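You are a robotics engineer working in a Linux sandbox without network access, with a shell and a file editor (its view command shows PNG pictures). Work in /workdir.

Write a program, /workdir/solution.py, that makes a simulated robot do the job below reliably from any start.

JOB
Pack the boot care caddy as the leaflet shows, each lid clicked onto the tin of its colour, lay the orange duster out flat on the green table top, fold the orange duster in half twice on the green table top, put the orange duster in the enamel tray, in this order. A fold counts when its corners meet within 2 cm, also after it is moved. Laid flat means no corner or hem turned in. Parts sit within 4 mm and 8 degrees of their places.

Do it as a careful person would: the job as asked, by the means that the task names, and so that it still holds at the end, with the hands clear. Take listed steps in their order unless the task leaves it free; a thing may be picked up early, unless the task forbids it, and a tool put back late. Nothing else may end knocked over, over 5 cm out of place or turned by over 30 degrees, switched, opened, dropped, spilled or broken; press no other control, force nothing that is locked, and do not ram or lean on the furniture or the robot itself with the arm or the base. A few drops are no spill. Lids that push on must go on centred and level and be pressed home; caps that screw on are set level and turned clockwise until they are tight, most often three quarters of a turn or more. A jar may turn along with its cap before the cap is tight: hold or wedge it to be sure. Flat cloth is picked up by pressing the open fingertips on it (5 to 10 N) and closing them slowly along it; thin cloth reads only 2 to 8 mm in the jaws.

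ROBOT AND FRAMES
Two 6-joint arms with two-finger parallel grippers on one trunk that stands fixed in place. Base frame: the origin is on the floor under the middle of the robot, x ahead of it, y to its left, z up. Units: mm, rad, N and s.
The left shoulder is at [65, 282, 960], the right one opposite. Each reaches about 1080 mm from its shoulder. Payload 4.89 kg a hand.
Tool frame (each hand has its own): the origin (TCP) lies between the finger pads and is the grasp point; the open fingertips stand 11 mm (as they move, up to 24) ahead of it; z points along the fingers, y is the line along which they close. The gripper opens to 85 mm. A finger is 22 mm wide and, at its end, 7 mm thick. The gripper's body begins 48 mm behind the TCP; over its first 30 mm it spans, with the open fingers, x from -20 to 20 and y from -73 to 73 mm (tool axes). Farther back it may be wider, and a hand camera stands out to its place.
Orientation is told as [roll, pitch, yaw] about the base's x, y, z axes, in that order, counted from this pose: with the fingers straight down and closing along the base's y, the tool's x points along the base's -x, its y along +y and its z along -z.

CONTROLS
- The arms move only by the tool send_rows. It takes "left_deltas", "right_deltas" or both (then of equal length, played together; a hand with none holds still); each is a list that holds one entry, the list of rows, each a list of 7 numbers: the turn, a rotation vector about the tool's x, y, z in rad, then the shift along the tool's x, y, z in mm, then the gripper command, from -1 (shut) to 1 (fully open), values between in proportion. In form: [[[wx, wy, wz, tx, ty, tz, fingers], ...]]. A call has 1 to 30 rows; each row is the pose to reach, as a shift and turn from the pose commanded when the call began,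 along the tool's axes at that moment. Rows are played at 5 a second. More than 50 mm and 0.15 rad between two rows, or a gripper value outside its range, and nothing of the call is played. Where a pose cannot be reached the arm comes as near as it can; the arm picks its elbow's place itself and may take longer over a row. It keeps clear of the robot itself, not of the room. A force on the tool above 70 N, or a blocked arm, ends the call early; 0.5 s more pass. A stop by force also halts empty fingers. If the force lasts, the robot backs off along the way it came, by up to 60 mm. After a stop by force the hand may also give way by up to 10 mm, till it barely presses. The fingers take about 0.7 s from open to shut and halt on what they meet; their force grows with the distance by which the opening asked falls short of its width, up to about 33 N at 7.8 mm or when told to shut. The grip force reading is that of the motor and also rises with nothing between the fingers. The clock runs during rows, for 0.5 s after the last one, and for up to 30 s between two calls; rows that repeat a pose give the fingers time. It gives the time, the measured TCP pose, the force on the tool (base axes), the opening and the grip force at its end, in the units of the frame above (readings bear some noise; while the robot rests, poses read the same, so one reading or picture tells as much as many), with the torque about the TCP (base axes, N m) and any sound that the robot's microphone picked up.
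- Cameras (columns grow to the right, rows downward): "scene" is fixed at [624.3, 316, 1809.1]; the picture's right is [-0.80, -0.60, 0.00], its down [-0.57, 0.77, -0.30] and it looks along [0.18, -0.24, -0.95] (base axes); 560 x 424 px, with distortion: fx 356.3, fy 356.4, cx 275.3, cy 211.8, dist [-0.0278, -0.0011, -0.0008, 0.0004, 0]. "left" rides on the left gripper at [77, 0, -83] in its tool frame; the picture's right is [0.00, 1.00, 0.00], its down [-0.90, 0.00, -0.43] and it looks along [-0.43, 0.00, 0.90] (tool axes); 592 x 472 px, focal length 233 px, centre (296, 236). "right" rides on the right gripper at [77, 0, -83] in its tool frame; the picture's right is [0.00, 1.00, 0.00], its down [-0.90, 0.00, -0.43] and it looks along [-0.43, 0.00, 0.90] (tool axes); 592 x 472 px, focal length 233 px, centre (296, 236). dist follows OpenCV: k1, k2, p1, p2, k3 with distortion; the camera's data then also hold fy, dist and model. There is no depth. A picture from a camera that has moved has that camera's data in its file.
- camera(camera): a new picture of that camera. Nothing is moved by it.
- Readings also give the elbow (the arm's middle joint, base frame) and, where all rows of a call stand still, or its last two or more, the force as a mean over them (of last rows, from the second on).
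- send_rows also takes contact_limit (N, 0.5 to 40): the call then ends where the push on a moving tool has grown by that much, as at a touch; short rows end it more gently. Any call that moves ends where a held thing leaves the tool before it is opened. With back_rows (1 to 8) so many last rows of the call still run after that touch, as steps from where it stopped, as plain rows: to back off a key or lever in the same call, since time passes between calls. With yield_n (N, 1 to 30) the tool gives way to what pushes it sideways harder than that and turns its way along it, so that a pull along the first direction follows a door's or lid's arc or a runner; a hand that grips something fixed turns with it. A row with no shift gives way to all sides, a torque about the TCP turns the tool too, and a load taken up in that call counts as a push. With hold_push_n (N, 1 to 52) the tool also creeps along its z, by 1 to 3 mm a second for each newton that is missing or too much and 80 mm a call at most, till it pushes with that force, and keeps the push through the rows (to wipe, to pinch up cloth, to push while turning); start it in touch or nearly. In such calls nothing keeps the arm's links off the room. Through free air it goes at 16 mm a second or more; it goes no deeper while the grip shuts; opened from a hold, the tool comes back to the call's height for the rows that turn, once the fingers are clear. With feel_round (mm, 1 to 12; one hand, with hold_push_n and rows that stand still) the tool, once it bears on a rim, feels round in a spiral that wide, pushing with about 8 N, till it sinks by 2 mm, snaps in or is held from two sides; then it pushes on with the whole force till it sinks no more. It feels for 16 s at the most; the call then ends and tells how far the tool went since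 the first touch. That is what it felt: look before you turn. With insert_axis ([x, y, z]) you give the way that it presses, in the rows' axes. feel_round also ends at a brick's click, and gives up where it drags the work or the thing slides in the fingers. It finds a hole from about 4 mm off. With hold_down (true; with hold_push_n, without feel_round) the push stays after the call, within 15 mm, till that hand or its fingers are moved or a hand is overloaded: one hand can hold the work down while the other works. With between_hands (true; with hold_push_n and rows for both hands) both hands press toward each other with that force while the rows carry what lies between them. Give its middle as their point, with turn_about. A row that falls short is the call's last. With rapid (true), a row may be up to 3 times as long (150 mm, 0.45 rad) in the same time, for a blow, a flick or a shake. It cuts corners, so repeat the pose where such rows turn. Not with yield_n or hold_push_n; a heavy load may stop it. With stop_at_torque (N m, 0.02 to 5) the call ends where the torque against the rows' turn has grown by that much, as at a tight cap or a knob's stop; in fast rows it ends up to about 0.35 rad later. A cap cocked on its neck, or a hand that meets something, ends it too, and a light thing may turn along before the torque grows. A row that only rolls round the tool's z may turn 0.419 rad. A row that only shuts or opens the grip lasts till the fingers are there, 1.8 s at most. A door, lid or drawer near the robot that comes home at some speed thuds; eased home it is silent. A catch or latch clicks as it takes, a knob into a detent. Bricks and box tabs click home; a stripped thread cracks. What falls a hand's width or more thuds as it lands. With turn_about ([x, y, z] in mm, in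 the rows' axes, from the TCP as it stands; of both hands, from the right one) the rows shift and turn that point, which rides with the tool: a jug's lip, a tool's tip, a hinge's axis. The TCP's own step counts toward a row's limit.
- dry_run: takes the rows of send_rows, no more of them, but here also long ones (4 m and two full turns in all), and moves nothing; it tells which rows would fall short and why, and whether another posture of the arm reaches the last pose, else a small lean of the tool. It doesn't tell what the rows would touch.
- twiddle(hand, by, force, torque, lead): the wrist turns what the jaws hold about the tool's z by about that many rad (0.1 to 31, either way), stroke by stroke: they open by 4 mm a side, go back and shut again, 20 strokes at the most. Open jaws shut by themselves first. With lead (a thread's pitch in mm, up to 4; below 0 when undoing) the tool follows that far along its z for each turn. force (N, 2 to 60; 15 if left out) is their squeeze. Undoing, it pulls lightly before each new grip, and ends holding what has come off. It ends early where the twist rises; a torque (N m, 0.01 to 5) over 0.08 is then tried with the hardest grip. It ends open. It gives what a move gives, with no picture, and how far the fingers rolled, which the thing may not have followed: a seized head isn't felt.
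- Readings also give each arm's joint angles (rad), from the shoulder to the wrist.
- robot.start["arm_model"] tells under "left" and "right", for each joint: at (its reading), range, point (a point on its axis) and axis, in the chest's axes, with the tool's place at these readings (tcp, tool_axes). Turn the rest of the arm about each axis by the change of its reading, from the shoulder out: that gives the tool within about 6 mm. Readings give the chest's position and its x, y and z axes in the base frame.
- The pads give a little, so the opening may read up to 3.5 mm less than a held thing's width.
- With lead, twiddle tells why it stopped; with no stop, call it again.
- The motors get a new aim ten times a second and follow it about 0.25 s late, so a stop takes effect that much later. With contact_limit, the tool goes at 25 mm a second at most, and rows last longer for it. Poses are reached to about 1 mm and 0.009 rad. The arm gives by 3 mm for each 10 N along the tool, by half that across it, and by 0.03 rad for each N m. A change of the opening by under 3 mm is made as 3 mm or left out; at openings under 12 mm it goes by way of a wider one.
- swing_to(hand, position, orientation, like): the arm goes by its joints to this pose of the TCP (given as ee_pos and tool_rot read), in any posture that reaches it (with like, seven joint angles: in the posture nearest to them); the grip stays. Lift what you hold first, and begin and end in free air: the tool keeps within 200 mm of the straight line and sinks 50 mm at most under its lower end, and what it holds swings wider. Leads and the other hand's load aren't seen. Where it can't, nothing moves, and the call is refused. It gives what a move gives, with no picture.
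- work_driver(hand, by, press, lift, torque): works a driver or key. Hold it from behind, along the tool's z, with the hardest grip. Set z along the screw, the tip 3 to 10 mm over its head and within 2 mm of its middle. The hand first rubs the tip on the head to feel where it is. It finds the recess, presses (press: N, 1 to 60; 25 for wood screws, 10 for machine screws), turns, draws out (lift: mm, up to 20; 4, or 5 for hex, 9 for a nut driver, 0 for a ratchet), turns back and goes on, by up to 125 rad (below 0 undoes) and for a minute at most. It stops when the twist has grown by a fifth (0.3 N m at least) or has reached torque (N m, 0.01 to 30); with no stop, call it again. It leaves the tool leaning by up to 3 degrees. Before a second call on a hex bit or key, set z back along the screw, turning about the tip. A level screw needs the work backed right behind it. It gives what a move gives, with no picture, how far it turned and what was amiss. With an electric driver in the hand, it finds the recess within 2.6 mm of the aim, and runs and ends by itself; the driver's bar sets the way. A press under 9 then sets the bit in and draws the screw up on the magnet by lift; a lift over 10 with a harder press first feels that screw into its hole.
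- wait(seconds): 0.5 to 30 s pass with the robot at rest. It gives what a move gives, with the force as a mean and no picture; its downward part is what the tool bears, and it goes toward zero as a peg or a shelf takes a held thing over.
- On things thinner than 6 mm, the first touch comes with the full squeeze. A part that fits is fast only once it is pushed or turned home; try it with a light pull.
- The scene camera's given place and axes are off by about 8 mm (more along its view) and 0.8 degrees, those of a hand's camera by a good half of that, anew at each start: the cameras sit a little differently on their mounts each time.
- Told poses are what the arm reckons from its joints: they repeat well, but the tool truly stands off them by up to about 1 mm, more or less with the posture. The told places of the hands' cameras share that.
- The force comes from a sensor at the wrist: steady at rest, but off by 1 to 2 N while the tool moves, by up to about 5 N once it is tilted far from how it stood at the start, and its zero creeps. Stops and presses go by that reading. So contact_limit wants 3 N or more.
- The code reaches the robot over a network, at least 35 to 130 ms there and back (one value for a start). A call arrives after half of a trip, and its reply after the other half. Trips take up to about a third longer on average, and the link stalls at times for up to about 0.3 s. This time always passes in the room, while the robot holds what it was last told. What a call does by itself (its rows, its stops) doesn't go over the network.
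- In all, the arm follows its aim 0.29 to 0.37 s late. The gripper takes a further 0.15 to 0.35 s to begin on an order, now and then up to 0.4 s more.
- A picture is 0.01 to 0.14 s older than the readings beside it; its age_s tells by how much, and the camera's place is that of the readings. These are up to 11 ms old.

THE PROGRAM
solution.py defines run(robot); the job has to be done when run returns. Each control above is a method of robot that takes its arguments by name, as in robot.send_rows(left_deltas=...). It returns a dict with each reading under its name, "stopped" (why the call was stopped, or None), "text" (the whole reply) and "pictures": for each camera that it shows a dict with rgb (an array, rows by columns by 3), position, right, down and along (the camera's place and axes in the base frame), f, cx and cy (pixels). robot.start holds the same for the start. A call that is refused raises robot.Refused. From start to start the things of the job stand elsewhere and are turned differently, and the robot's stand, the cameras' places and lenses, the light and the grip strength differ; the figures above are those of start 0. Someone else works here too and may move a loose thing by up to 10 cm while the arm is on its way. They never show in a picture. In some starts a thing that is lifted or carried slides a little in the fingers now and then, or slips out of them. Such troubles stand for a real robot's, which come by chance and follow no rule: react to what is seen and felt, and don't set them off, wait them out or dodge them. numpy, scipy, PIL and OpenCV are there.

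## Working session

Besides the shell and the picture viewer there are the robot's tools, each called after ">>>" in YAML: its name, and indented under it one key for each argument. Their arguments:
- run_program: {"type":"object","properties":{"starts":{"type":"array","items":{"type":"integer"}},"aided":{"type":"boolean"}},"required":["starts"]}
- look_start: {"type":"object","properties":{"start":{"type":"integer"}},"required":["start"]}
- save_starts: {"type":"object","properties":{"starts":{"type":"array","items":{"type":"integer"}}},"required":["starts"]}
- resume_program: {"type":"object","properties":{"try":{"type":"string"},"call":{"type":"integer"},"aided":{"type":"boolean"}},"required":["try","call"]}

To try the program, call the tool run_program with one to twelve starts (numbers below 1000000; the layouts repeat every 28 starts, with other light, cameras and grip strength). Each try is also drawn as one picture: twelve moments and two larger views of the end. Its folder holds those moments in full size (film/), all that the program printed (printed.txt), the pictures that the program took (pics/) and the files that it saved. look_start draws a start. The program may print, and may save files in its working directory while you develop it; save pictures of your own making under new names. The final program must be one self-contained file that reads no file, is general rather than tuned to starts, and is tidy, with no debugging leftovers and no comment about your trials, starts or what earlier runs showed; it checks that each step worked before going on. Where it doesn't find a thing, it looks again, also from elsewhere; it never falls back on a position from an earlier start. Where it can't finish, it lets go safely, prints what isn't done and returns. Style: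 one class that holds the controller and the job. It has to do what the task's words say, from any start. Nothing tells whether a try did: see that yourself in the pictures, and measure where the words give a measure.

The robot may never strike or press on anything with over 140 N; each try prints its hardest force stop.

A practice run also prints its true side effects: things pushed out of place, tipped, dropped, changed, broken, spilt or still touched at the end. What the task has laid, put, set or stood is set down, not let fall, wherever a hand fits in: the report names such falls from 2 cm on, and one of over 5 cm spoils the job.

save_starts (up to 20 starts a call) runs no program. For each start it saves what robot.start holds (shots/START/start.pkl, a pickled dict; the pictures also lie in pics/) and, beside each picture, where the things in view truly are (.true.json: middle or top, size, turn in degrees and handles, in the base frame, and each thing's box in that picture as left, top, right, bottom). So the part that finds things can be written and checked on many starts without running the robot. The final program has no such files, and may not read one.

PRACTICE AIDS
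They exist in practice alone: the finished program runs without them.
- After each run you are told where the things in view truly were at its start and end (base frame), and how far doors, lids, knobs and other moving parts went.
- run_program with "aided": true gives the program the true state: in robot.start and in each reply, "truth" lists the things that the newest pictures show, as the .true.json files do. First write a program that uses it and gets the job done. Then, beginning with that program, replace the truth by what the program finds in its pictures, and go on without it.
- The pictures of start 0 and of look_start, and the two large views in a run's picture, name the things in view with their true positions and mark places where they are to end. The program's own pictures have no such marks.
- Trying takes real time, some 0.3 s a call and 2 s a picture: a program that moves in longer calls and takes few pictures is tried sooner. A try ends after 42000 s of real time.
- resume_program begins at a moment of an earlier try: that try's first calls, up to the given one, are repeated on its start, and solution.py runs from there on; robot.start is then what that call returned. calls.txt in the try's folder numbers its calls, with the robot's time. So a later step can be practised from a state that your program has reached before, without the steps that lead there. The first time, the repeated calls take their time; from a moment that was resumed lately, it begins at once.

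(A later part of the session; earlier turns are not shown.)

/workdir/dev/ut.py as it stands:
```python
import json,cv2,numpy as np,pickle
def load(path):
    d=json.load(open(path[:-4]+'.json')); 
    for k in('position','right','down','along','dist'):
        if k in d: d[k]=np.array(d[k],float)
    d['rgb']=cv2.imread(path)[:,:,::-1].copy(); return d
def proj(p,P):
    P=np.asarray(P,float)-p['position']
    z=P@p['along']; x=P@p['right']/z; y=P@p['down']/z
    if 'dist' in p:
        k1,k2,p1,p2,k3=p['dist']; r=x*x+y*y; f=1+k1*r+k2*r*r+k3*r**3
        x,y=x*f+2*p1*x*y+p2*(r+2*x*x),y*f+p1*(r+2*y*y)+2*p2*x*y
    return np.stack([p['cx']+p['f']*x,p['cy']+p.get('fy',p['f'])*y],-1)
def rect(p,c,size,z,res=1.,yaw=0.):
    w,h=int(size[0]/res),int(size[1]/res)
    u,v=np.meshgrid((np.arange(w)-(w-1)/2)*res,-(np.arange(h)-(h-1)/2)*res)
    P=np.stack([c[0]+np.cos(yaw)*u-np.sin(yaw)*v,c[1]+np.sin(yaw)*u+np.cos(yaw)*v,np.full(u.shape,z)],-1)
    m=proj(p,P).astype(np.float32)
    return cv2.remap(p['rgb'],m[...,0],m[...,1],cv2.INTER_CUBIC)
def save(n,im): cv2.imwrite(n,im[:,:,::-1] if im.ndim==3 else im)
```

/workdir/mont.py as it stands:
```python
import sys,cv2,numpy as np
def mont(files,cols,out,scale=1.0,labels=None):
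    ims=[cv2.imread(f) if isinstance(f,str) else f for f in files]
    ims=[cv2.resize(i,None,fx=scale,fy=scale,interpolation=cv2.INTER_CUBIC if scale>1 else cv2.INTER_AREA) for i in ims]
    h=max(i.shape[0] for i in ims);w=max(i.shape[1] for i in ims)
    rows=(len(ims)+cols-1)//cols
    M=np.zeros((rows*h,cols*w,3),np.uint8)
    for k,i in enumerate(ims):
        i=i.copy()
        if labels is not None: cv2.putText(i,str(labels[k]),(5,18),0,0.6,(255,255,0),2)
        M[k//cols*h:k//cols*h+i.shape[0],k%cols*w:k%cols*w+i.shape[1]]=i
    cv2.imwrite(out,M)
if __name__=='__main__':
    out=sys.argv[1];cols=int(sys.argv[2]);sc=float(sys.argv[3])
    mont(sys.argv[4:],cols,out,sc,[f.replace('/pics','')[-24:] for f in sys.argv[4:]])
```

```bash
cd /workdir; cat src/d_survey.py src/e_caddy.py
```

```text
    # ---------------------------------------------------------------- looking round

    def look(self, camera):
        return self.prepare(camera, self.robot.camera(camera=camera)["pictures"][camera])

    def look_at(self, hand, target, distance, twist=0.0, opening=None):
        """Takes a picture of a place from above, with the hand twisted so far from the arm's heading."""
        bearing = self.posture(hand, (target, tool_axes(0)))[1]
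        outward = spin(bearing)[:, 1]
        for lean in np.radians(np.arange(0, 60, 4)):
            axes = turn(-lean * outward) @ tool_axes(bearing + twist)
            pose = target - axes @ (distance * np.array([-0.17, 0, 0.985]) + LENS), axes
            pose = raised(pose, max(TABLE + 135 - pose[0][2], 0))
            if self.reaches(hand, pose, 5):
                break
        while self.table and self.room(pose, 85, {}) < 25:
            pose = pose[0] - 10 * self.table.axes[:, 1], pose[1]
        self.travel(hand, pose, TABLE + 135, opening=opening, settle=2)
        return self.look(hand)

    def bare_table(self, views, places):
        """Where any of the views shows the green of the table."""
        bare = np.zeros(places.shape[:2], bool)
        for view in views:
            tone, shown = self.plan_view(view, places, TABLE)
            green = shown & (self.likeness(tone, "table") > 0.8)
            bare |= ndimage.binary_opening(green, iterations=2)
        return bare

    def map_table(self, views):
        """Finds the table top as a rectangle, its second axis pointing to the back, where the caddy stands."""
        places = self.grid((700, 0), 900, 5)
        labels, count = ndimage.label(ndimage.binary_closing(self.bare_table(views, places), iterations=2))
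        if not count:
            return
        spots = places[labels == 1 + np.argmax(np.bincount(labels.ravel())[1:])]
        _, (first, second), degrees = cv2.minAreaRect(spots.astype(np.float32))
        axes = spin(np.radians(degrees + 90 * (second > first)))
        middle = np.median(spots, 0)
        behind = self.things[CADDY][0][:2] - middle if CADDY in self.things else middle
        axes = axes @ spin(np.pi * (behind @ axes[:2, 1] < 0))
        low, high = np.percentile(spots @ axes[:2, :2], (0.05, 99.95), axis=0)
        if CADDY in self.things:
            low[1] = np.percentile(spots @ axes[:2, 1], 0.7)
            high[1] = low[1] + TABLE_DEPTH
        self.table = SimpleNamespace(axes=axes, low=low, high=high, back=high[1])

    def on_table(self, place, margin=0):
        if self.table is None:
            return True
        local = (place @ self.table.axes)[:2]
        return bool(np.all(local > self.table.low - margin) and np.all(local < self.table.high + margin))

    def calibrate(self, hand, sightings):
        """Finds how a hand's camera sits on its mount from things that it saw from several sides."""
        groups = []
        for name, fit in sightings:
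            group = next((g for g in groups if g[0] == name and np.linalg.norm(g[1][0].pose[0] - fit.pose[0]) < 22
                          and (name != CADDY or g[1][0].pose[1][:, 0] @ fit.pose[1][:, 0] > 0.99)), None)
            if group:
                group[1].append(fit)
            else:
                groups.append((name, [fit]))

        def misfit(values):
            errors = [values[:3] / 20, values[3:6] / 0.04]
            for (name, fits), (dx, dy, yaw) in zip(groups, values[6:].reshape(-1, 3)):
                errors.append([0.01 * yaw])
                for fit in fits:
                    axes = spin(yaw) @ fits[0].pose[1] if name == CADDY else fit.pose[1]
                    points = fits[0].pose[0] + (dx, dy, 0) + fit.local @ axes.T
                    pixels = self.project(fit.view, points, self.camera_pose(fit.view, values[:6]))
                    errors.append(fit.trust * np.sum((pixels - fit.pixels) * fit.normals, 1))
            return np.concatenate(errors)

        start = np.concatenate([self.mount.get(hand, np.zeros(6)), np.zeros(3 * len(groups))])
        for scale in (2.0, 0.4):
            start = least_squares(misfit, start, loss="cauchy", f_scale=scale, x_scale="jac", max_nfev=15).x
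        self.mount[hand] = start[:6]

    def find_caddy(self, views):
        """Goes to look at the likeliest places of the caddy until it is seen well."""
        guesses = [guess for view in views for guess in self.guess_blocks(view, CADDY, (700, 0), 700)
                   if self.on_table(guess[1])]
        places = [guess[1] for guess in sorted(guesses, key=lambda guess: -guess[0])]
        tried = []
        for place in places[:6] + self.table_spots():
            if any(np.linalg.norm(place - other) < 90 for other in tried):
                continue
            tried.append(place)
            hand = "left" if place[1] > 0 else "right"
            view = self.look_at(hand, place, 290, opening=85)
            fits = []
            for depth in (0, -7, 7, -14, 14, -21, 21):
                self.mount[hand] = np.array([0, 0, depth, 0, 0, 0], float)
                self.aim(view)
                fits += [(fit, self.mount[hand]) for fit in self.detect(view, [CADDY], place, 300).values()]
                if fits and fits[-1][0].merit > 0.9:
                    break
            fit, self.mount[hand] = max(fits, key=lambda pair: pair[0].merit, default=(None, np.zeros(6)))
            self.aim(view)
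            if fit and fit.merit > 0.68:
                self.things[CADDY] = fit.pose
                return view
        return None

    def table_spots(self):
        """Places from which the table within the arms' reach can be searched."""
        spots = [at((x, y), TABLE) for y in range(-600, 700, 200) for x in range(350, 1000, 200)]
        return [spot for spot in spots if self.on_table(spot, 30)]

    def survey(self):
        """Finds the table, the caddy and its parts, and calibrates the camera of the hand that packs."""
        views = [self.prepare(camera, picture) for camera, picture in self.state["pictures"].items()]
        self.map_table(views)
        first = self.find_caddy(views)
        if first is None:
            return False
        hand = self.packer = "left" if self.things[CADDY][0][1] > 0 else "right"
        self.park("right" if hand == "left" else "left")
        views.append(first)
        self.map_table(views)
        along, backward = self.table.axes[:, 0], self.table.axes[:, 1]
        caddy = self.things[CADDY][0]
        front = caddy + backward * (self.table.low[1] + 150 - caddy @ backward)
        inward = along * np.sign((self.table.low[0] + self.table.high[0]) / 2 - caddy @ along)
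        for shift, twist in ((0, 1.4), (230, 0.0), (100, -1.4)):
            views.append(self.look_at(hand, front + shift * inward, 270, twist))
        self.map_table(views)
        own = [view for view in views if view.camera == hand]
        for _ in range(2):
            sightings = []
            for view in own:
                self.aim(view)
                sightings += self.detect(view, [CADDY, *SEATS], front + 100 * inward + 80 * backward, 400).items()
            self.calibrate(hand, [(name, fit) for name, fit in sightings
                                  if shape_of(name) in ("caddy", "lid", "tin") and fit.merit > 0.65])
            self.calibrated.add(hand)
        for name, fit in sorted(sightings, key=lambda sighting: sighting[1].merit * sighting[1].shown):
            self.things[name] = fit.pose
        for name in SEATS:
            if name not in self.things:
                self.search(name)
        return True

    def update(self, view, centre, reach, wanted):
        """Brings the places of the loose parts up to date from a view; tells whether it shows the wanted one."""
        found = self.detect(view, [name for name in SEATS if name not in self.packed], centre, reach)
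        for name, fit in found.items():
            if fit.shown > 0.7 if name == wanted else fit.shown > 0.9 and fit.merit > 0.75:
                self.things[name] = fit.pose
        return wanted in found and found[wanted].shown > 0.7

    def search(self, name):
        """Looks over the table for a part, beginning where it or the caddy was last seen."""
        last = self.things.pop(name, self.things[CADDY])[0]
        spots = sorted(self.table_spots(), key=lambda spot: np.linalg.norm(spot - last))
        for spot in [at(last, TABLE)] + spots[:8]:
            if self.update(self.look_at(self.packer, spot, 270, opening=85), spot, 300, name):
                return True
        return False

    # ---------------------------------------------------------------- packing the caddy

    def seat(self, name):
        return compose(self.things[CADDY], (np.array(SEATS[name], float), np.eye(3)))

    @staticmethod
    def hold(shape, pitch, shift):
        """The tool's pose in the frame of a part that it grips at this pitch, so far from its middle."""
        axes = tool_axes(0, pitch)
        tip = np.array([shift + 6 * np.tan(pitch), 0, GRIP_HEIGHT[shape] + 11 * abs(np.sin(pitch))])
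        return tip - fingertip(2 * SIZE[shape][1]) * axes[:, 2], axes

    def best_turn(self, name, pose, hold, spare, lift, rolls=(0,)):
        """The turn of a part about its upright axis, and its roll, that suit the hand best at this pose."""
        hand, shape = self.packer, shape_of(name)
        others = {other: place for other, place in self.things.items() if other != name}
        best = None
        for yaw in np.radians(np.arange(0, 360, 180 if shape == "brush" else 12)):
            for roll in rolls:
                twist = spin(yaw) @ turn((roll, 0, 0))
                tool = compose((pose[0], pose[1] @ twist), hold)
                if self.reaches(hand, tool) and self.reaches(hand, raised(tool, lift)):
                    room = self.room(tool, 2 * SIZE[shape][1] + spare, others)
                    cost = (160 * abs(roll) + 1.5 * abs(self.posture(hand, tool)[2])
                            - 0.4 * min(room, 15) - 5 * min(room - 1.5, 0))
                    if best is None or cost < best.cost:
                        best = SimpleNamespace(cost=cost, twist=twist, roll=roll, room=room, tool=tool)
                    break
        return best

    def plan(self, name):
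        """Chooses how to hold a part so that the hand reaches, and has room at, both ends of its way."""
        shape = shape_of(name)
        rolls = np.radians(sorted(np.arange(-18, 19, 1.5), key=abs)) if shape == "brush" else (0,)
        pitches = np.radians(sorted(np.arange(-30, 31, 5), key=abs))
        best = None
        for pitch, shift in itertools.product(pitches, (0, -12, 12, -24, 24) if shape == "brush" else (0,)):
            cost = 20 * abs(pitch) + 0.1 * abs(shift)
            if best and cost - 10 > best.cost:
                continue
            hold = self.hold(shape, pitch, shift)
            put = self.best_turn(name, self.seat(name), hold, 5, 28, rolls)
            take = put and self.best_turn(name, self.things[name], hold, 12, 40, rolls[:13])
            if take and (best is None or cost + put.cost + take.cost < best.cost):
                best = SimpleNamespace(cost=cost + put.cost + take.cost, hold=hold, put=put, take=take)
        return best

    def take(self, name):
        """Picks a part up from the table; gives the plan by which it is held."""
        hand, shape = self.packer, shape_of(name)
        width, height = 2 * SIZE[shape][1], SIZE[shape][2]
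        for _ in range(4):
            if name not in self.things and not self.search(name):
                return None
            plan, before = self.plan(name), self.things[name]
            if plan is None:
                return None
            opening = width + np.clip(8 + plan.take.room, 7, 16)
            over = raised(plan.take.tool, 92 - GRIP_HEIGHT[shape])
            self.travel(hand, over, over[0][2], opening=opening, settle=2)
            if not self.update(self.look(hand), before[0], 170, name):
                self.search(name)
                continue
            plan = self.plan(name)
            if plan is None or np.linalg.norm(self.things[name][0] - before[0]) > 25:
                continue
            tool = plan.take.tool
            opening = width + np.clip(8 + plan.take.room, 7, 16)
            self.travel(hand, raised(tool, max(height, 34) + 8 - GRIP_HEIGHT[shape]), over[0][2] - 3,
                        opening=opening, settle=1)
            if not self.move(hand, tool, contact_limit=5):
                self.grip(hand, 0)
                if abs(self.width(hand) - width + 0.5) < 3:
                    return plan
                self.grip(hand, opening)
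            self.move(hand, raised(self.pose(hand), 80))
        return None

    def holds(self, name):
        return abs(self.width(self.packer) - 2 * SIZE[shape_of(name)][1] + 0.5) < 4

    def carry_height(self, name, goal):
        """The level of a carried part's foot that takes it and the hand over all that stands on its way."""
        start, level = self.pose(self.packer)[0], TABLE + 62
        for other, (position, _) in self.things.items():
            gap = min(np.linalg.norm((start + share * (goal - start) - position)[:2]) for share in np.linspace(0, 1, 30))
            if other != name and gap < 130:
                level = max(level, position[2] + SIZE[shape_of(other)][2] + 12)
        return level

    def see_in_hand(self, view, name, held):
        """Where a held part sits in the tool's frame, as it may have slid or tipped between the pads."""
        tool = self.pose(self.packer)
        expected = compose(tool, held)
        lengthwise, closing, upright = expected[1].T

        def shift(direction, size):
            return (*size * direction, 0, 0, 0)

        def tip(size):
            return (*np.cross(upright * SIZE[shape_of(name)][2], size * closing), *size * closing)

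        firm = self.fit(view, name, expected, [shift(lengthwise, 2.5), tip(0.04)], slight=[shift(closing, 2)])
        loose = [self.fit(view, name, expected, [shift(lengthwise, size), shift(upright, size), tip(0.03 * size)],
                          slight=[shift(closing, 2)]) for size in (3, 7, 14)]
        fit = min(filter(None, loose), key=lambda fit: fit.error, default=None)
        self.dbg_hand(name, view, firm, fit, expected)  #DBG
        if firm and (fit is None or firm.error < fit.error + 0.15):
            fit = firm
        return compose(invert(tool), fit.pose) if fit and fit.support > 0.6 else None

    def see_caddy(self, view, others):
        """Brings the caddy's pose up to date from a view; tells how far it had moved."""
        before = self.things[CADDY]
        fit = self.fit(view, CADDY, before, self.level_freedoms("caddy", 6), others)
        if not fit or fit.support < 0.7:
            fit = self.detect(view, [CADDY], before[0], 260).get(CADDY)
        self.dbg_caddy(view, fit)  #DBG
        if not fit or fit.support < 0.7:
            return None
        self.things[CADDY] = fit.pose
        self.things.update({name: self.seat(name) for name in self.packed})
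        return np.linalg.norm(fit.pose[0] - before[0]) + 100 * np.linalg.norm(fit.pose[1][:, 0] - before[1][:, 0])

    def put(self, name, plan):
        """Carries the held part to its seat and sets it in."""
        hand, shape = self.packer, shape_of(name)
        held = invert(plan.hold)
        del self.things[name]

        def tool_at(height):
            position, axes = self.seat(name)
            return compose((position + height * UP, axes @ plan.put.twist), invert(held))

        for _ in range(3):
            level = self.carry_height(name, self.seat(name)[0])
            over = tool_at(TABLE + 62 - self.seat(name)[0][2])
            self.travel(hand, over, level + plan.hold[0][2], settle=2)
            if not self.holds(name):
                return False
            view = self.look(hand)
            held = self.see_in_hand(view, name, held) or held
            moved = self.see_caddy(view, {**{other: pose for other, pose in self.things.items() if other != CADDY},
                                          name: compose(self.pose(hand), held)})
            if moved is not None and moved < 12:
                break
        depth = 8 if shape == "lid" else 14
        for _ in range(2):
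            self.move(hand, tool_at(depth + 4 + 14 * abs(plan.put.roll)), settle=1)
        self.dbg('above', name)  #DBG
        self.move(hand, tool_at(-3), contact_limit=6)
        self.dbg('touch', name, self.pose(hand)[0] - tool_at(0)[0])  #DBG
        if self.pose(hand)[0][2] - tool_at(0)[0][2] > depth - 3:
            self.press(hand, 12, 5, feel_round=4)
            self.dbg('felt', name, self.pose(hand)[0] - tool_at(0)[0])  #DBG
        if shape == "lid":
            self.press(hand, 50, 8)
            self.dbg('pressed', name, self.pose(hand)[0] - tool_at(0)[0])  #DBG
            self.move(hand, raised(self.pose(hand), 10))  #DBG
        self.grip(hand, 2 * SIZE[shape][1] + np.clip(3 + plan.put.room, 5, 10))
        self.move(hand, raised(self.pose(hand), 60))
        self.packed.append(name)
        self.things[name] = self.seat(name)
        self.dbg('done', name)  #DBG
        return True

    def pack(self):
        for name in SEATS:
            for _ in range(3):
                plan = self.take(name)
                self.dbg_plan(name, plan)  #DBG
                if plan and self.put(name, plan):
                    break
            else:
                return False
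        return True
```

```bash
cd /workdir; cat src/y_run.py src/z_debug.py dev/off.py; ls dev; ls tries 2>/dev/null
```

```text
    def run(self):
        ok = self.survey()
        self.dbg_survey()  #DBG
        print('packed', ok and self.pack())
        self.look_at(self.packer, self.things[CADDY][0], 260, opening=85)


def run(robot):
    Job(robot).run()


import time, pickle, traceback
np.set_printoptions(precision=1, suppress=True, linewidth=200)
NAMES={'boot care caddy':'wooden caddy','black polish tin':'black tin','red polish tin':'red tin','green polish tin':'green tin','black tin lid':'black lid','red tin lid':'red lid','green tin lid':'green lid','black shoe brush':'black brush','yellow shoe brush':'yellow brush','leather oil bottle':'oil bottle'}
TRUTH={}; LOG=[]; T0=time.time()
class Spy:
    def __init__(s,r):
        s.r=r; s.start=r.start; s.Refused=r.Refused; s.n=0; s.take(r.start)
    def take(s,o):
        t=o.get('truth') or []
        for x in (t if isinstance(t,list) else t['things']): TRUTH[NAMES.get(x['name'],x['name'])]=dict(x,call=s.n)
        s.t=o.get('time_s',getattr(s,'t',0))
    def __getattr__(s,k):
        def f(**kw):
            s.n+=1; o=getattr(s.r,k)(**kw); s.take(o)
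            extra=[l for l in o['text'].split('\n') if l and not l.startswith(('left','right','chest','time_s','truth')) ] if k!='camera' else []
            if extra: print(f'   [{s.n} t={s.t}]',' | '.join(extra)[:330],flush=True)
            return o
        return f
def _P(self,*a): print(f'{self.robot.n:3} t={self.robot.t:.0f} r={time.time()-T0:.0f}',*a,flush=True)
def _err(name,pose):
    t=TRUTH.get(name)
    if not t: return ''
    c=pose[0]+pose[1][:,2]*SIZE[shape_of(name)][2]/2
    y=np.degrees(wrap(2*(heading(pose[1][:,0])-np.radians(t['yaw'])))/2) if shape_of(name) in('caddy','brush') else 0
    return f"err {c-t['centre']} yaw {y:.1f} tilt {np.degrees(np.arccos(pose[1][2,2])):.1f}/{t['tilt']} @{t['call']}"
def dbg(self,tag,name,*a):
    h=self.packer; _P(self,tag,name,*a,'F',self.force(h),'w',self.width(h))
def dbg_hand(self,name,view,fit,exp):
    R=self.pose(self.packer)[1]
    _P(self,' inhand',name,fit and (f'sup {fit.support:.2f} shown {fit.shown:.2f} d {(fit.pose[0]-exp[0])@R} {np.degrees(Rotation.from_matrix(fit.pose[1]@exp[1].T).as_rotvec()@R[:,1]):.1f}',_err(name,fit.pose),'exp',_err(name,exp)))
def dbg_caddy(self,view,fit):
    _P(self,' caddy',fit and (f'sup {fit.support:.2f} shown {fit.shown:.2f}',_err(CADDY,fit.pose)))
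def dbg_plan(self,name,p):
    _P(self,'TOOK',name,p and f'pitch {np.degrees(np.arcsin(p.hold[1][0,2])):.0f} hold {p.hold[0]} room {p.take.room:.1f} {p.put.room:.1f} roll {np.degrees(p.put.roll):.1f} w {self.width(self.packer)}',name in self.things and _err(name,self.things[name]))
def dbg_survey(self):
    _P(self,'mount',{h:m*[1,1,1,1e3,1e3,1e3] for h,m in self.mount.items()},self.table and (self.table.axes[:,1]*100,self.table.low,self.table.high))
    for n in [CADDY,*SEATS]: print('    ',n,_err(n,self.things[n]) if n in self.things else 'MISSING')
for f in (dbg,dbg_hand,dbg_caddy,dbg_plan,dbg_survey): setattr(Job,f.__name__,f)
Job.P=_P
_look=Job.look
def look(self,c):
    v=_look(self,c)
    LOG.append(dict(call=self.robot.n,camera=c,hands=v.hands,mount=dict(self.mount),things=dict(self.things),packed=list(self.packed),table=self.table,truth={k:x for k,x in TRUTH.items()},colour=dict(self.table_colour)))
    pickle.dump(LOG,open('log.pkl','wb')); return v
Job.look=look
def run(robot):
    try: Job(Spy(robot)).run()
    except Exception: traceback.print_exc(); print(traceback.format_exc())
import sys,json,pickle,glob,time,numpy as np,cv2
sys.path.insert(0,'/workdir/dev'); sys.path.insert(0,'/workdir')
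from ut import load
from mont import mont
np.set_printoptions(precision=2,suppress=True,linewidth=200)
src=''.join(open(f).read() for f in sorted(glob.glob('/workdir/src/[a-y]_*.py')))
exec(compile(src,'sol','exec'),globals())
NAMES={'boot care caddy':'wooden caddy','black polish tin':'black tin','red polish tin':'red tin','green polish tin':'green tin','black tin lid':'black lid','red tin lid':'red lid','green tin lid':'green lid','black shoe brush':'black brush','yellow shoe brush':'yellow brush','leather oil bottle':'oil bottle'}
def truth(s):
    T={}
    for c in ['scene','left','right']:
        for t in json.load(open(f'/workdir/shots/{s}/pics/000_{c}.true.json'))['things']: T[NAMES.get(t['name'],t['name'])]=t
    return T
CAM=np.array([[0,1,0],[-0.9024,0,-0.4309],[-0.4309,0,0.9024]]).T
def blank():
    j=Job.__new__(Job); j.table_colour={}; j.mount={}; j.things={}; j.table=None; j.calibrated=set(); j.dbg_hand=lambda *a:None; j.dbg_caddy=lambda *a:None; j.packed=[]; j.packer='left'; j.state={'chest position':[0,0,960.]}; return j
def getview(j,path,width=85):
    p=load(path); cam=path[:-4].split('_')[-1]
    A=np.array([p['right'],p['down'],p['along']]).T; R=A@CAM.T; pos=p['position']-R@LENS
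    j.pose=lambda h:(pos,R); j.width=lambda h:width
    return j.prepare(cam,p)
def draw(j,view,fits,scale=1,mask=True):
    im=np.ascontiguousarray(np.asarray(view.lens['rgb'])[:,:,::-1]); im=cv2.resize(im,None,fx=scale,fy=scale,interpolation=cv2.INTER_CUBIC)
    if mask:
        cs,_=cv2.findContours(cv2.resize((view.free<.5).astype(np.uint8),None,fx=scale,fy=scale),cv2.RETR_LIST,cv2.CHAIN_APPROX_SIMPLE); cv2.drawContours(im,cs,-1,(255,0,255),1)
    for n,f in fits.items():
        if f is None: continue
        px=(j.project(view,f.pose[0]+f.local@f.pose[1].T)+.5)*scale-.5
        for q in px: cv2.circle(im,tuple(np.round(q*16).astype(int)),8,(255,255,0),-1,cv2.LINE_AA,4)
        cv2.putText(im,f'{n} {f.support:.2f}',tuple((px.mean(0)+[-30,-15*scale]).astype(int)),0,.4,(0,0,255),1)
    return im
def replay(run):
    L=pickle.load(open(f'/workdir/runs/{run}/log.pkl','rb'))
    fs=[f for f in sorted(glob.glob(f'/workdir/runs/{run}/pics/*.png'),key=lambda f:int(f.split('/')[-1].split('_')[0])) if not f.split('/')[-1].startswith('000_')]
    assert len(fs)>=len(L),(len(fs),len(L))
    for e,f in zip(L,fs): e['file']=f
    return {e['call']:e for e in L}
def restore(e,mount=None):
    j=blank(); j.mount=dict(mount or e['mount']); j.things=dict(e['things']); j.calibrated=set(j.mount); j.packed=list(e['packed']); j.table=e['table']; j.table_colour=dict(e['colour'])
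    j.pose=lambda h:e['hands'][h][:2]; j.width=lambda h:e['hands'][h][2]
    return j,j.prepare(e['camera'],load(e['file']))
def tpose(t,n):
    return np.array(t['centre'])-UP*SIZE[shape_of(n)][2]/2,spin(np.radians(t['yaw']))
colstat.py
e1.py
e2.py
e3.py
kin0.py
off.py
t1.py
t2.py
t3.py
t4.py
t5.py
t6.py
ut.py
xlib.py
```

View /workdir/start0/pics/000_scene.png

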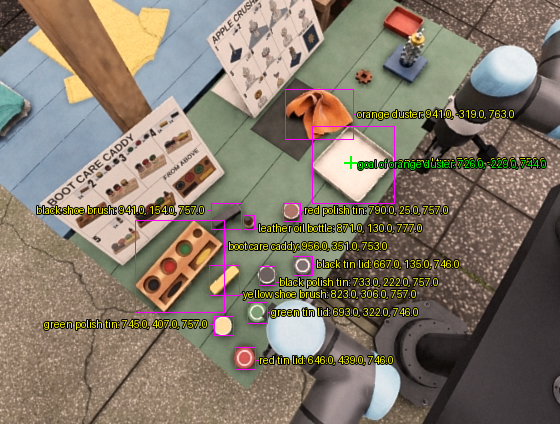

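```bash
cd /workdir; ls runs runs/*7* | head -80; cat dev/xlib.py; cat dev/e3.py; cat shots/0/pics/000_scene.true.json | python3 -c "
import json,sys
d=json.load(sys.stdin)
for t in d['things']:
    if 'duster' in t['name'] or 'tray' in t['name'] or 'mat' in t['name'] or 'table' in t['name']: print(t)
print([k for k in d if k!='things'], [t['name'] for t in d['things']])
"
```

```text
runs:
003_start0
004_start8
006_start15
006_start43
007_start0
007_start16
007_start26
007_start27
007_start5
007_start6

runs/007_start0:
calls.txt
film
film.png
log.pkl
pics
printed.txt
solution.py

runs/007_start16:
calls.txt
film
film.png
log.pkl
pics
printed.txt
solution.py

runs/007_start26:
calls.txt
film
film.png
log.pkl
pics
printed.txt
solution.py

runs/007_start27:
calls.txt
film
film.png
log.pkl
pics
printed.txt
solution.py

runs/007_start5:
calls.txt
film
film.png
log.pkl
pics
printed.txt
solution.py

runs/007_start6:
calls.txt
film
film.png
log.pkl
pics
printed.txt
solution.py
import time, pickle, os, json
import numpy as np, cv2
from scipy.spatial.transform import Rotation as Rot, Slerp
R0=np.diag([-1.,1.,-1.])
def rpy2R(r): return Rot.from_euler('xyz',r).as_matrix()@R0
def R2rpy(R): return Rot.from_matrix(R@R0).as_euler('xyz')
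def Rz(a): return Rot.from_rotvec([0,0,a]).as_matrix()
def toolR(yaw,tilt=0.):
    # tilt>0: fingers lean toward the heading (away from camera side)
    return Rz(yaw)@Rot.from_rotvec([0,-tilt,0]).as_matrix()@R0
class X:
    def __init__(s,robot):
        s.r=robot; s.last=dict(robot.start); s.cmd={}; s.g={}; s.n=0
        for h in('left','right'):
            s.sync(h); s.g[h]=1. if s.last[h+'_width']>80 else (-1. if s.last[h+'_width']<60 else 0.)
    def pose(s,h): return np.array(s.last[h+'_ee_pos'],float),rpy2R(s.last[h+'_tool_rot'])
    def sync(s,h): s.cmd[h]=s.pose(h)
    def up(s,o):
        s.last.update(o); return o
    def truth(s):
        return {t['name']:t for t in s.last['truth']} if isinstance(s.last['truth'],list) else {t['name']:t for t in s.last['truth']['things']}
    def rows(s,seqs,**kw):
        n=max(len(v) for v in seqs.values())
        for a in range(0,n,30):
            args={}
            for h,seq in seqs.items():
                seq=seq+[seq[-1]]*(n-len(seq))
                p0,Q0=s.cmd[h]
                args[h+'_deltas']=[[[*map(float,Rot.from_matrix(Q0.T@R).as_rotvec()),*map(float,Q0.T@(p-p0)),float(g)] for p,R,g in seq[a:a+30]]]
                s.cmd[h]=seq[a:a+30][-1][:2]; s.g[h]=seq[a:a+30][-1][2]
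            t=time.time()
            o=s.up(s.r.send_rows(**args,**kw))
            if o['stopped'] or kw.get('hold_push_n'):
                print('STOP',o['stopped'])
                for h in seqs: s.sync(h)
                if o['stopped']: break
        return o
    def line(s,h,p=None,R=None,g=None,step=40,rstep=.13,frm=None):
        p0,Q0=frm or s.cmd[h]
        p=p0 if p is None else np.array(p,float); R=Q0 if R is None else R
        g=s.g[h] if g is None else g
        w=Rot.from_matrix(Q0.T@R).as_rotvec()
        n=int(max(1,np.ceil(np.linalg.norm(p-p0)/step),np.ceil(np.linalg.norm(w)/rstep)))
        return [(p0+(p-p0)*k/n,Q0@Rot.from_rotvec(w*k/n).as_matrix(),g) for k in range(1,n+1)]
    def go(s,h,p=None,R=None,g=None,step=40,hold=1,**kw):
        seq=s.line(h,p,R,g,step); seq+=[seq[-1]]*hold
        o=s.rows({h:seq},**kw); s.show(h); return o
    def show(s,h,tag=''):
        o=s.last
        print(tag,h,'t',o['time_s'],o[h+'_ee_pos'],o[h+'_tool_rot'],'err',np.round(s.pose(h)[0]-s.cmd[h][0],1),'F',o[h+'_contact_force'],'w',o[h+'_width'],'gf',o[h+'_grasp_force'],'q',o[h+'_joint angles'],flush=True)
    def pic(s,c):
        o=s.r.camera(camera=c)
        if 'truth' in o: s.last['truth']=o['truth']
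        return o['pictures'][c]
def tip(w): return 11+np.sqrt(57**2-(w/2-5)**2)-42.9
def G(w): return 2*w/85-1
def run(robot):
    x=X(robot); t0=time.time(); h='left'
    T=x.truth()
    def tr(n):
        x.pic('left'); t=x.truth().get(n); print('   truth',round(time.time()-t0),t,flush=True); return t
    def touch(p,lim=5,step=40):
        o=x.rows({h:x.line(h,p,step=step)},contact_limit=lim); x.show(h,'touch'); print(o['text'].split('\n')[-1] if 'sound' in o['text'] else '',[ (k,o[k]) for k in o if 'sound' in k or 'heard' in k]); return o
    cad=T['boot care caddy']; ca=np.radians(cad['yaw']); cc=np.array(cad['centre'])
    for w in (85,57,28,0):
        x.go(h,[660,20,790],toolR(0),g=G(w),hold=4); x.pic(h); touch([660,20,745],4); print('   w',w,'model',tip(w)); x.go(h,[660,20,790])
    x.go(h,[700,20,900],g=1)
    for name,loc,wd,gz,yaw in [('black polish tin',(-92,22),50,22,0),('black tin lid',(-92,22),57,2,0),('yellow shoe brush',(62,-35),28,22,None),('leather oil bottle',(103,22),28,35,0)]:
        t=T[name]; p=np.array(t['centre']); p[2]=740+gz+tip(wd)
        y0=yaw if yaw is not None else np.radians(t['yaw']); y1=ca+np.pi/2 if yaw is not None else ca
        if yaw is not None: y1=(y1+np.pi/2)%np.pi-np.pi/2
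        x.go(h,[p[0],p[1],880],toolR(y0),g=G(wd+14)); x.pic(h)
        x.go(h,p+[0,0,30]); x.pic(h); touch(p); x.go(h,g=-1,hold=5); tr(name)
        x.go(h,[p[0],p[1],880]); tr(name)
        q=cc+Rz(ca)@[loc[0],loc[1],0]; q[2]=p[2]+(26+10 if 'lid' not in name else 60)
        x.go(h,[q[0],q[1],880],toolR(y1)); tr(name)
        x.go(h,q); x.go(h,x.cmd[h][0]+q-x.pose(h)[0]); tr(name)
        touch(q-[0,0,40],6); tr(name)
        p1,R1=x.cmd[h]
        o=x.rows({h:[(p1,R1,-1)]*5},hold_push_n=12 if 'lid' not in name else 45,feel_round=4); x.show(h,'feel'); print([l for l in o['text'].split('\n') if not l.startswith(('left_','right_','chest'))]); tr(name)
        x.go(h,g=G(wd+10),hold=3); x.go(h,x.cmd[h][0]+[0,0,70]); tr(name); print(x.truth()['boot care caddy'])
    q=cc+Rz(ca)@[44,22,0]; q[2]=800
    x.go(h,q+[0,0,60],g=-1); x.go(h,q); touch(q-[0,0,40]); x.go(h,x.cmd[h][0]+[0,0,4]); touch(x.cmd[h][0]+[-35,0,0],15,10); tr('boot care caddy'); x.go(h,x.cmd[h][0]+[5,0,0]); x.go(h,x.cmd[h][0]+[0,0,80])
{'name': 'orange duster', 'centre': [941.0, -319.0, 763.0], 'corners': [[1020.0, -264.0, 745.0], [893.0, -220.0, 747.0], [813.0, -361.0, 753.0], [953.0, -403.0, 749.0]], 'top_z': 822.0, 'own_corners': [[997.0, -248.0, 744.0], [1008.0, -305.0, 750.0], [828.0, -340.0, 741.0], [893.0, -220.0, 747.0]], 'lies_open': 0.28, 'box': [285, 89, 353, 139]}
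{'name': 'green table top', 'top': [850.0, -210.0, 740.0], 'size': [1420.0, 520.0], 'yaw': -90.0}
{'name': 'tray', 'top': [726.0, -229.0, 744.0], 'size': [194.0, 184.0], 'yaw': -95.0}
{'name': 'enamel tray', 'centre': [726.0, -229.0, 752.0], 'size': [200.0, 190.0, 25.0], 'yaw': -95.0, 'tilt': 0, 'foot_top_z': [740.0, 765.0], 'box': [312, 126, 394, 203]}
['time_s'] ['boot care caddy', 'black polish tin', 'red polish tin', 'green polish tin', 'black shoe brush', 'yellow shoe brush', 'leather oil bottle', 'black tin lid', 'red tin lid', 'green tin lid', 'orange duster', 'green table top', 'tray', 'enamel tray']
```

```bash
cd /workdir; for s in 0 6 16 26 27; do echo == $s; grep -A9 'TOOK .* lid' runs/007_start$s/printed.txt | grep -v 'caddy\|inhand\|above\|done' | cut -c1-260; done
```

```text
== 0
 50 t=92 r=214 TOOK black lid pitch 5 hold [-1.2  0.  22.9] room 385.4 6.0 roll 0.0 w 56.2 err [-0.3 -0.6  0. ] yaw 0.0 tilt 0.0/0 @50
 55 t=99 r=233 touch black lid [ 0.6 -0.2 -1.2] F [0.  0.3 4.1] w 56.2
   [56 t=101.5] heard: snap
 56 t=102 r=243 pressed black lid [  2.4   0.1 -16.1] F [-4.7  1.1 46.5] w 55.5
 64 t=116 r=277 TOOK red lid pitch 5 hold [-1.2  0.  22.9] room 14.5 6.0 roll 0.0 w 56.2 err [-0.  -0.4  0. ] yaw 0.0 tilt 0.0/0 @64
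   [69 t=123.1] stopped in row 1 (left hand): the force on the tool changed by as much as was asked; the commanded pose now lies on the row's line, as far along as the tool got
 69 t=123 r=298 touch red lid [ 0.3  0.6 -0. ] F [0.5 0.5 0. ] w 56.2
   [70 t=125.4] heard: snap
 70 t=125 r=306 pressed red lid [  2.2   1.2 -16.6] F [-6.8  3.6 41.2] w 55.5
 78 t=139 r=334 TOOK green lid pitch 5 hold [-1.2  0.  22.9] room 94.4 6.0 roll 0.0 w 56.2 err [ 0.4 -0.9  0. ] yaw 0.0 tilt 0.0/0 @78
   [83 t=145.8] stopped in row 1 (left hand): the force on the tool changed by as much as was asked; the commanded pose now lies on the row's line, as far along as the tool got
 83 t=146 r=353 touch green lid [ 0.6  0.4 -1.6] F [1.  1.  1.1] w 56.2
   [84 t=148.1] heard: snap
 84 t=148 r=362 pressed green lid [  1.3   0.5 -15.7] F [-5.   4.2 44.7] w 56.2
 92 t=160 r=388 TOOK black brush pitch 0 hold [ 0.   0.  43.4] room 18.5 5.5 roll 0.0 w 28.1 err [ 0.8 -1.2  0. ] yaw -0.1 tilt 0.0/0 @92
== 6
 50 t=92 r=204 TOOK black lid pitch 5 hold [-1.2  0.  22.9] room 31.4 4.8 roll 0.0 w 56.4 err [1.4 0.6 0. ] yaw 0.0 tilt 0.0/0 @50
 55 t=98 r=223 touch black lid [ 0.  -0.5 -1.7] F [1.7 0.2 3.3] w 56.4
   [56 t=100.5] heard: snap
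 56 t=100 r=228 pressed black lid [  1.9  -0.6 -17.4] F [-6.1  3.5 47.2] w 56.4
 64 t=116 r=256 TOOK red lid pitch 0 hold [ 0.  0. 22.] room 21.8 6.0 roll 0.0 w 56.4 err [-0.1  1.2  0. ] yaw 0.0 tilt 0.0/0 @64
 69 t=124 r=283 touch red lid [ 0.5 -0.1 -1.9] F [ 0.7 -1.1  1.7] w 56.4
   [70 t=126.7] heard: snap
 70 t=127 r=292 pressed red lid [  1.7  -1.2 -17.5] F [-2.9 -1.7 43.8] w 56.1
 78 t=140 r=319 TOOK green lid pitch 0 hold [ 0.  0. 22.] room 80.7 6.0 roll 0.0 w 56.4 err [ 1.2 -0.   0. ] yaw 0.0 tilt 0.0/0 @78
 83 t=147 r=339 touch green lid [-0.  -0.3 -1.2] F [0.2 0.9 3.3] w 56.4
   [84 t=149.7] heard: snap
 84 t=150 r=348 pressed green lid [  1.2   0.2 -17. ] F [-8.   3.4 45.4] w 56.4
 92 t=162 r=374 TOOK black brush pitch -20 hold [ 6.2  0.  45.7] room 18.6 1.5 roll -9.0 w 27.9 err [0.3 0.8 0. ] yaw 0.5 tilt 0.0/0 @92
== 16
 59 t=103 r=251 TOOK black lid pitch 0 hold [ 0.  0. 22.] room 16.6 6.0 roll 0.0 w 56.9 err [-0.3 -1.   0. ] yaw 0.0 tilt 0.0/0 @59
   [64 t=110.0] stopped in row 1 (left hand): the force on the tool changed by as much as was asked; the commanded pose now lies on the row's line, as far along as the tool got
 64 t=110 r=270 touch black lid [ 0.4  0.1 -1.1] F [ 1.1 -0.4  1.2] w 56.4
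 65 t=112 r=279 pressed black lid [  1.3   0.5 -15.7] F [-6.7 -0.5 49.2] w 56.4
 73 t=126 r=310 TOOK red lid pitch 0 hold [ 0.  0. 22.] room 77.1 6.0 roll 0.0 w 56.9 err [0.5 0.6 0. ] yaw 0.0 tilt 0.0/0 @73
   [78 t=133.0] stopped in row 1 (left hand): the force on the tool changed by as much as was asked; the commanded pose now lies on the row's line, as far along as the tool got
 78 t=133 r=331 touch red lid [ 0.4 -0.3  1.2] F [ 0.  -0.7  0.4] w 56.9
 79 t=135 r=341 pressed red lid [  1.   -0.5 -16.9] F [-6.6 -5.1 50.1] w 56.4
 87 t=148 r=368 TOOK green lid pitch 0 hold [ 0.  0. 22.] room 41.0 6.0 roll 0.0 w 56.4 err [-0.7 -0.6  0. ] yaw 0.0 tilt 0.0/0 @87
 92 t=155 r=387 touch green lid [ 0.7  0.3 -1.4] F [1.1 0.  2.7] w 56.4
   [93 t=157.0] heard: snap
 93 t=157 r=397 pressed green lid [  1.2   0.4 -14.3] F [-3.3 -4.9 48.9] w 56.4
101 t=171 r=429 TOOK black brush pitch 0 hold [ 0.   0.  43.4] room 238.6 5.5 roll 0.0 w 28.1 err [-1.   4.9  0. ] yaw -0.3 tilt 0.0/0 @101
== 26
 56 t=101 r=220 TOOK black lid pitch 0 hold [ 0.  0. 22.] room 22.6 6.0 roll 0.0 w 56.4 err [-0.3 -0.4  0. ] yaw 0.0 tilt 0.0/0 @56
   [61 t=108.3] stopped in row 1 (left hand): the force on the tool changed by as much as was asked; the commanded pose now lies on the row's line, as far along as the tool got
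 61 t=108 r=241 touch black lid [ 0.6  0.2 -0.4] F [ 1.1 -0.6  1. ] w 56.4
 62 t=111 r=250 pressed black lid [  0.5  -0.  -14.8] F [-7.6 -3.  48.4] w 56.1
 70 t=125 r=285 TOOK red lid pitch -5 hold [ 1.2  0.  22.9] room 36.5 6.0 roll 0.0 w 56.4 err [0.5 0.2 0. ] yaw 0.0 tilt 0.0/0 @70
   [75 t=131.9] stopped in row 1 (left hand): the force on the tool changed by as much as was asked; the commanded pose now lies on the row's line, as far along as the tool got
 75 t=132 r=306 touch red lid [0.8 1.  0.2] F [ 0.5 -0.5  0.7] w 56.4
 76 t=134 r=315 pressed red lid [ 0.4  1.  -2.7] F [-10.3  -3.8  49.3] w 56.4
 84 t=148 r=347 TOOK green lid pitch 0 hold [ 0.  0. 22.] room 57.5 6.0 roll 0.0 w 56.4 err [ 0.5 -0.1  0. ] yaw 0.0 tilt 0.0/0 @84
   [89 t=154.6] stopped in row 1 (left hand): the force on the tool changed by as much as was asked; the commanded pose now lies on the row's line, as far along as the tool got
 89 t=155 r=367 touch green lid [ 0.5 -0.5 -0.9] F [0.5 0.1 0.3] w 56.4
   [90 t=156.9] heard: snap
 90 t=157 r=376 pressed green lid [  1.5   0.1 -14.9] F [-2.7 -3.6 48.8] w 55.4
107 t=180 r=423 TOOK black brush pitch 0 hold [ 0.   0.  43.4] room 36.1 5.5 roll 0.0 w 28.1 err [-2.   0.4  0. ] yaw -0.1 tilt 0.0/0 @107
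== 27
 50 t=86 r=187 TOOK black lid pitch 0 hold [ 0.  0. 22.] room 47.3 4.9 roll 0.0 w 56.8 err [0.8 0.1 0. ] yaw 0.0 tilt 0.0/0 @50
 55 t=93 r=206 touch black lid [ 0.8 -0.2 -1.9] F [ 0.7 -0.9  2.7] w 56.8
   [56 t=95.1] heard: snap
 56 t=95 r=211 pressed black lid [  1.7  -0.4 -15.2] F [-8.6 -0.7 49.1] w 56.3
 64 t=108 r=239 TOOK red lid pitch 0 hold [ 0.  0. 22.] room 30.5 6.0 roll 0.0 w 56.8 err [ 0.4 -0.4  0. ] yaw 0.0 tilt 0.0/0 @64
   [69 t=114.5] stopped in row 1 (left hand): the force on the tool changed by as much as was asked; the commanded pose now lies on the row's line, as far along as the tool got
 69 t=114 r=254 touch red lid [-0.4  0.1  2. ] F [-0.3 -0.2  1.7] w 56.8
 70 t=117 r=263 pressed red lid [  1.3  -0.1 -15.4] F [-9.   1.7 48.2] w 56.3
 78 t=130 r=291 TOOK green lid pitch 0 hold [ 0.  0. 22.] room 41.0 6.0 roll 0.0 w 56.8 err [ 0.5 -0.3  0. ] yaw 0.0 tilt 0.0/0 @78
 83 t=136 r=309 touch green lid [ 0.2 -0.1 -1.5] F [-0.2 -0.6  2.4] w 56.8
   [84 t=138.5] heard: snap
 84 t=138 r=318 pressed green lid [  0.2  -0.2 -14.7] F [-9.2  0.1 49.5] w 56.3
 92 t=150 r=343 TOOK black brush pitch 0 hold [ 0.   0.  43.4] room 55.7 5.5 roll 0.0 w 28.1 err [-1.  2.  0.] yaw -0.4 tilt 0.0/0 @92
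```

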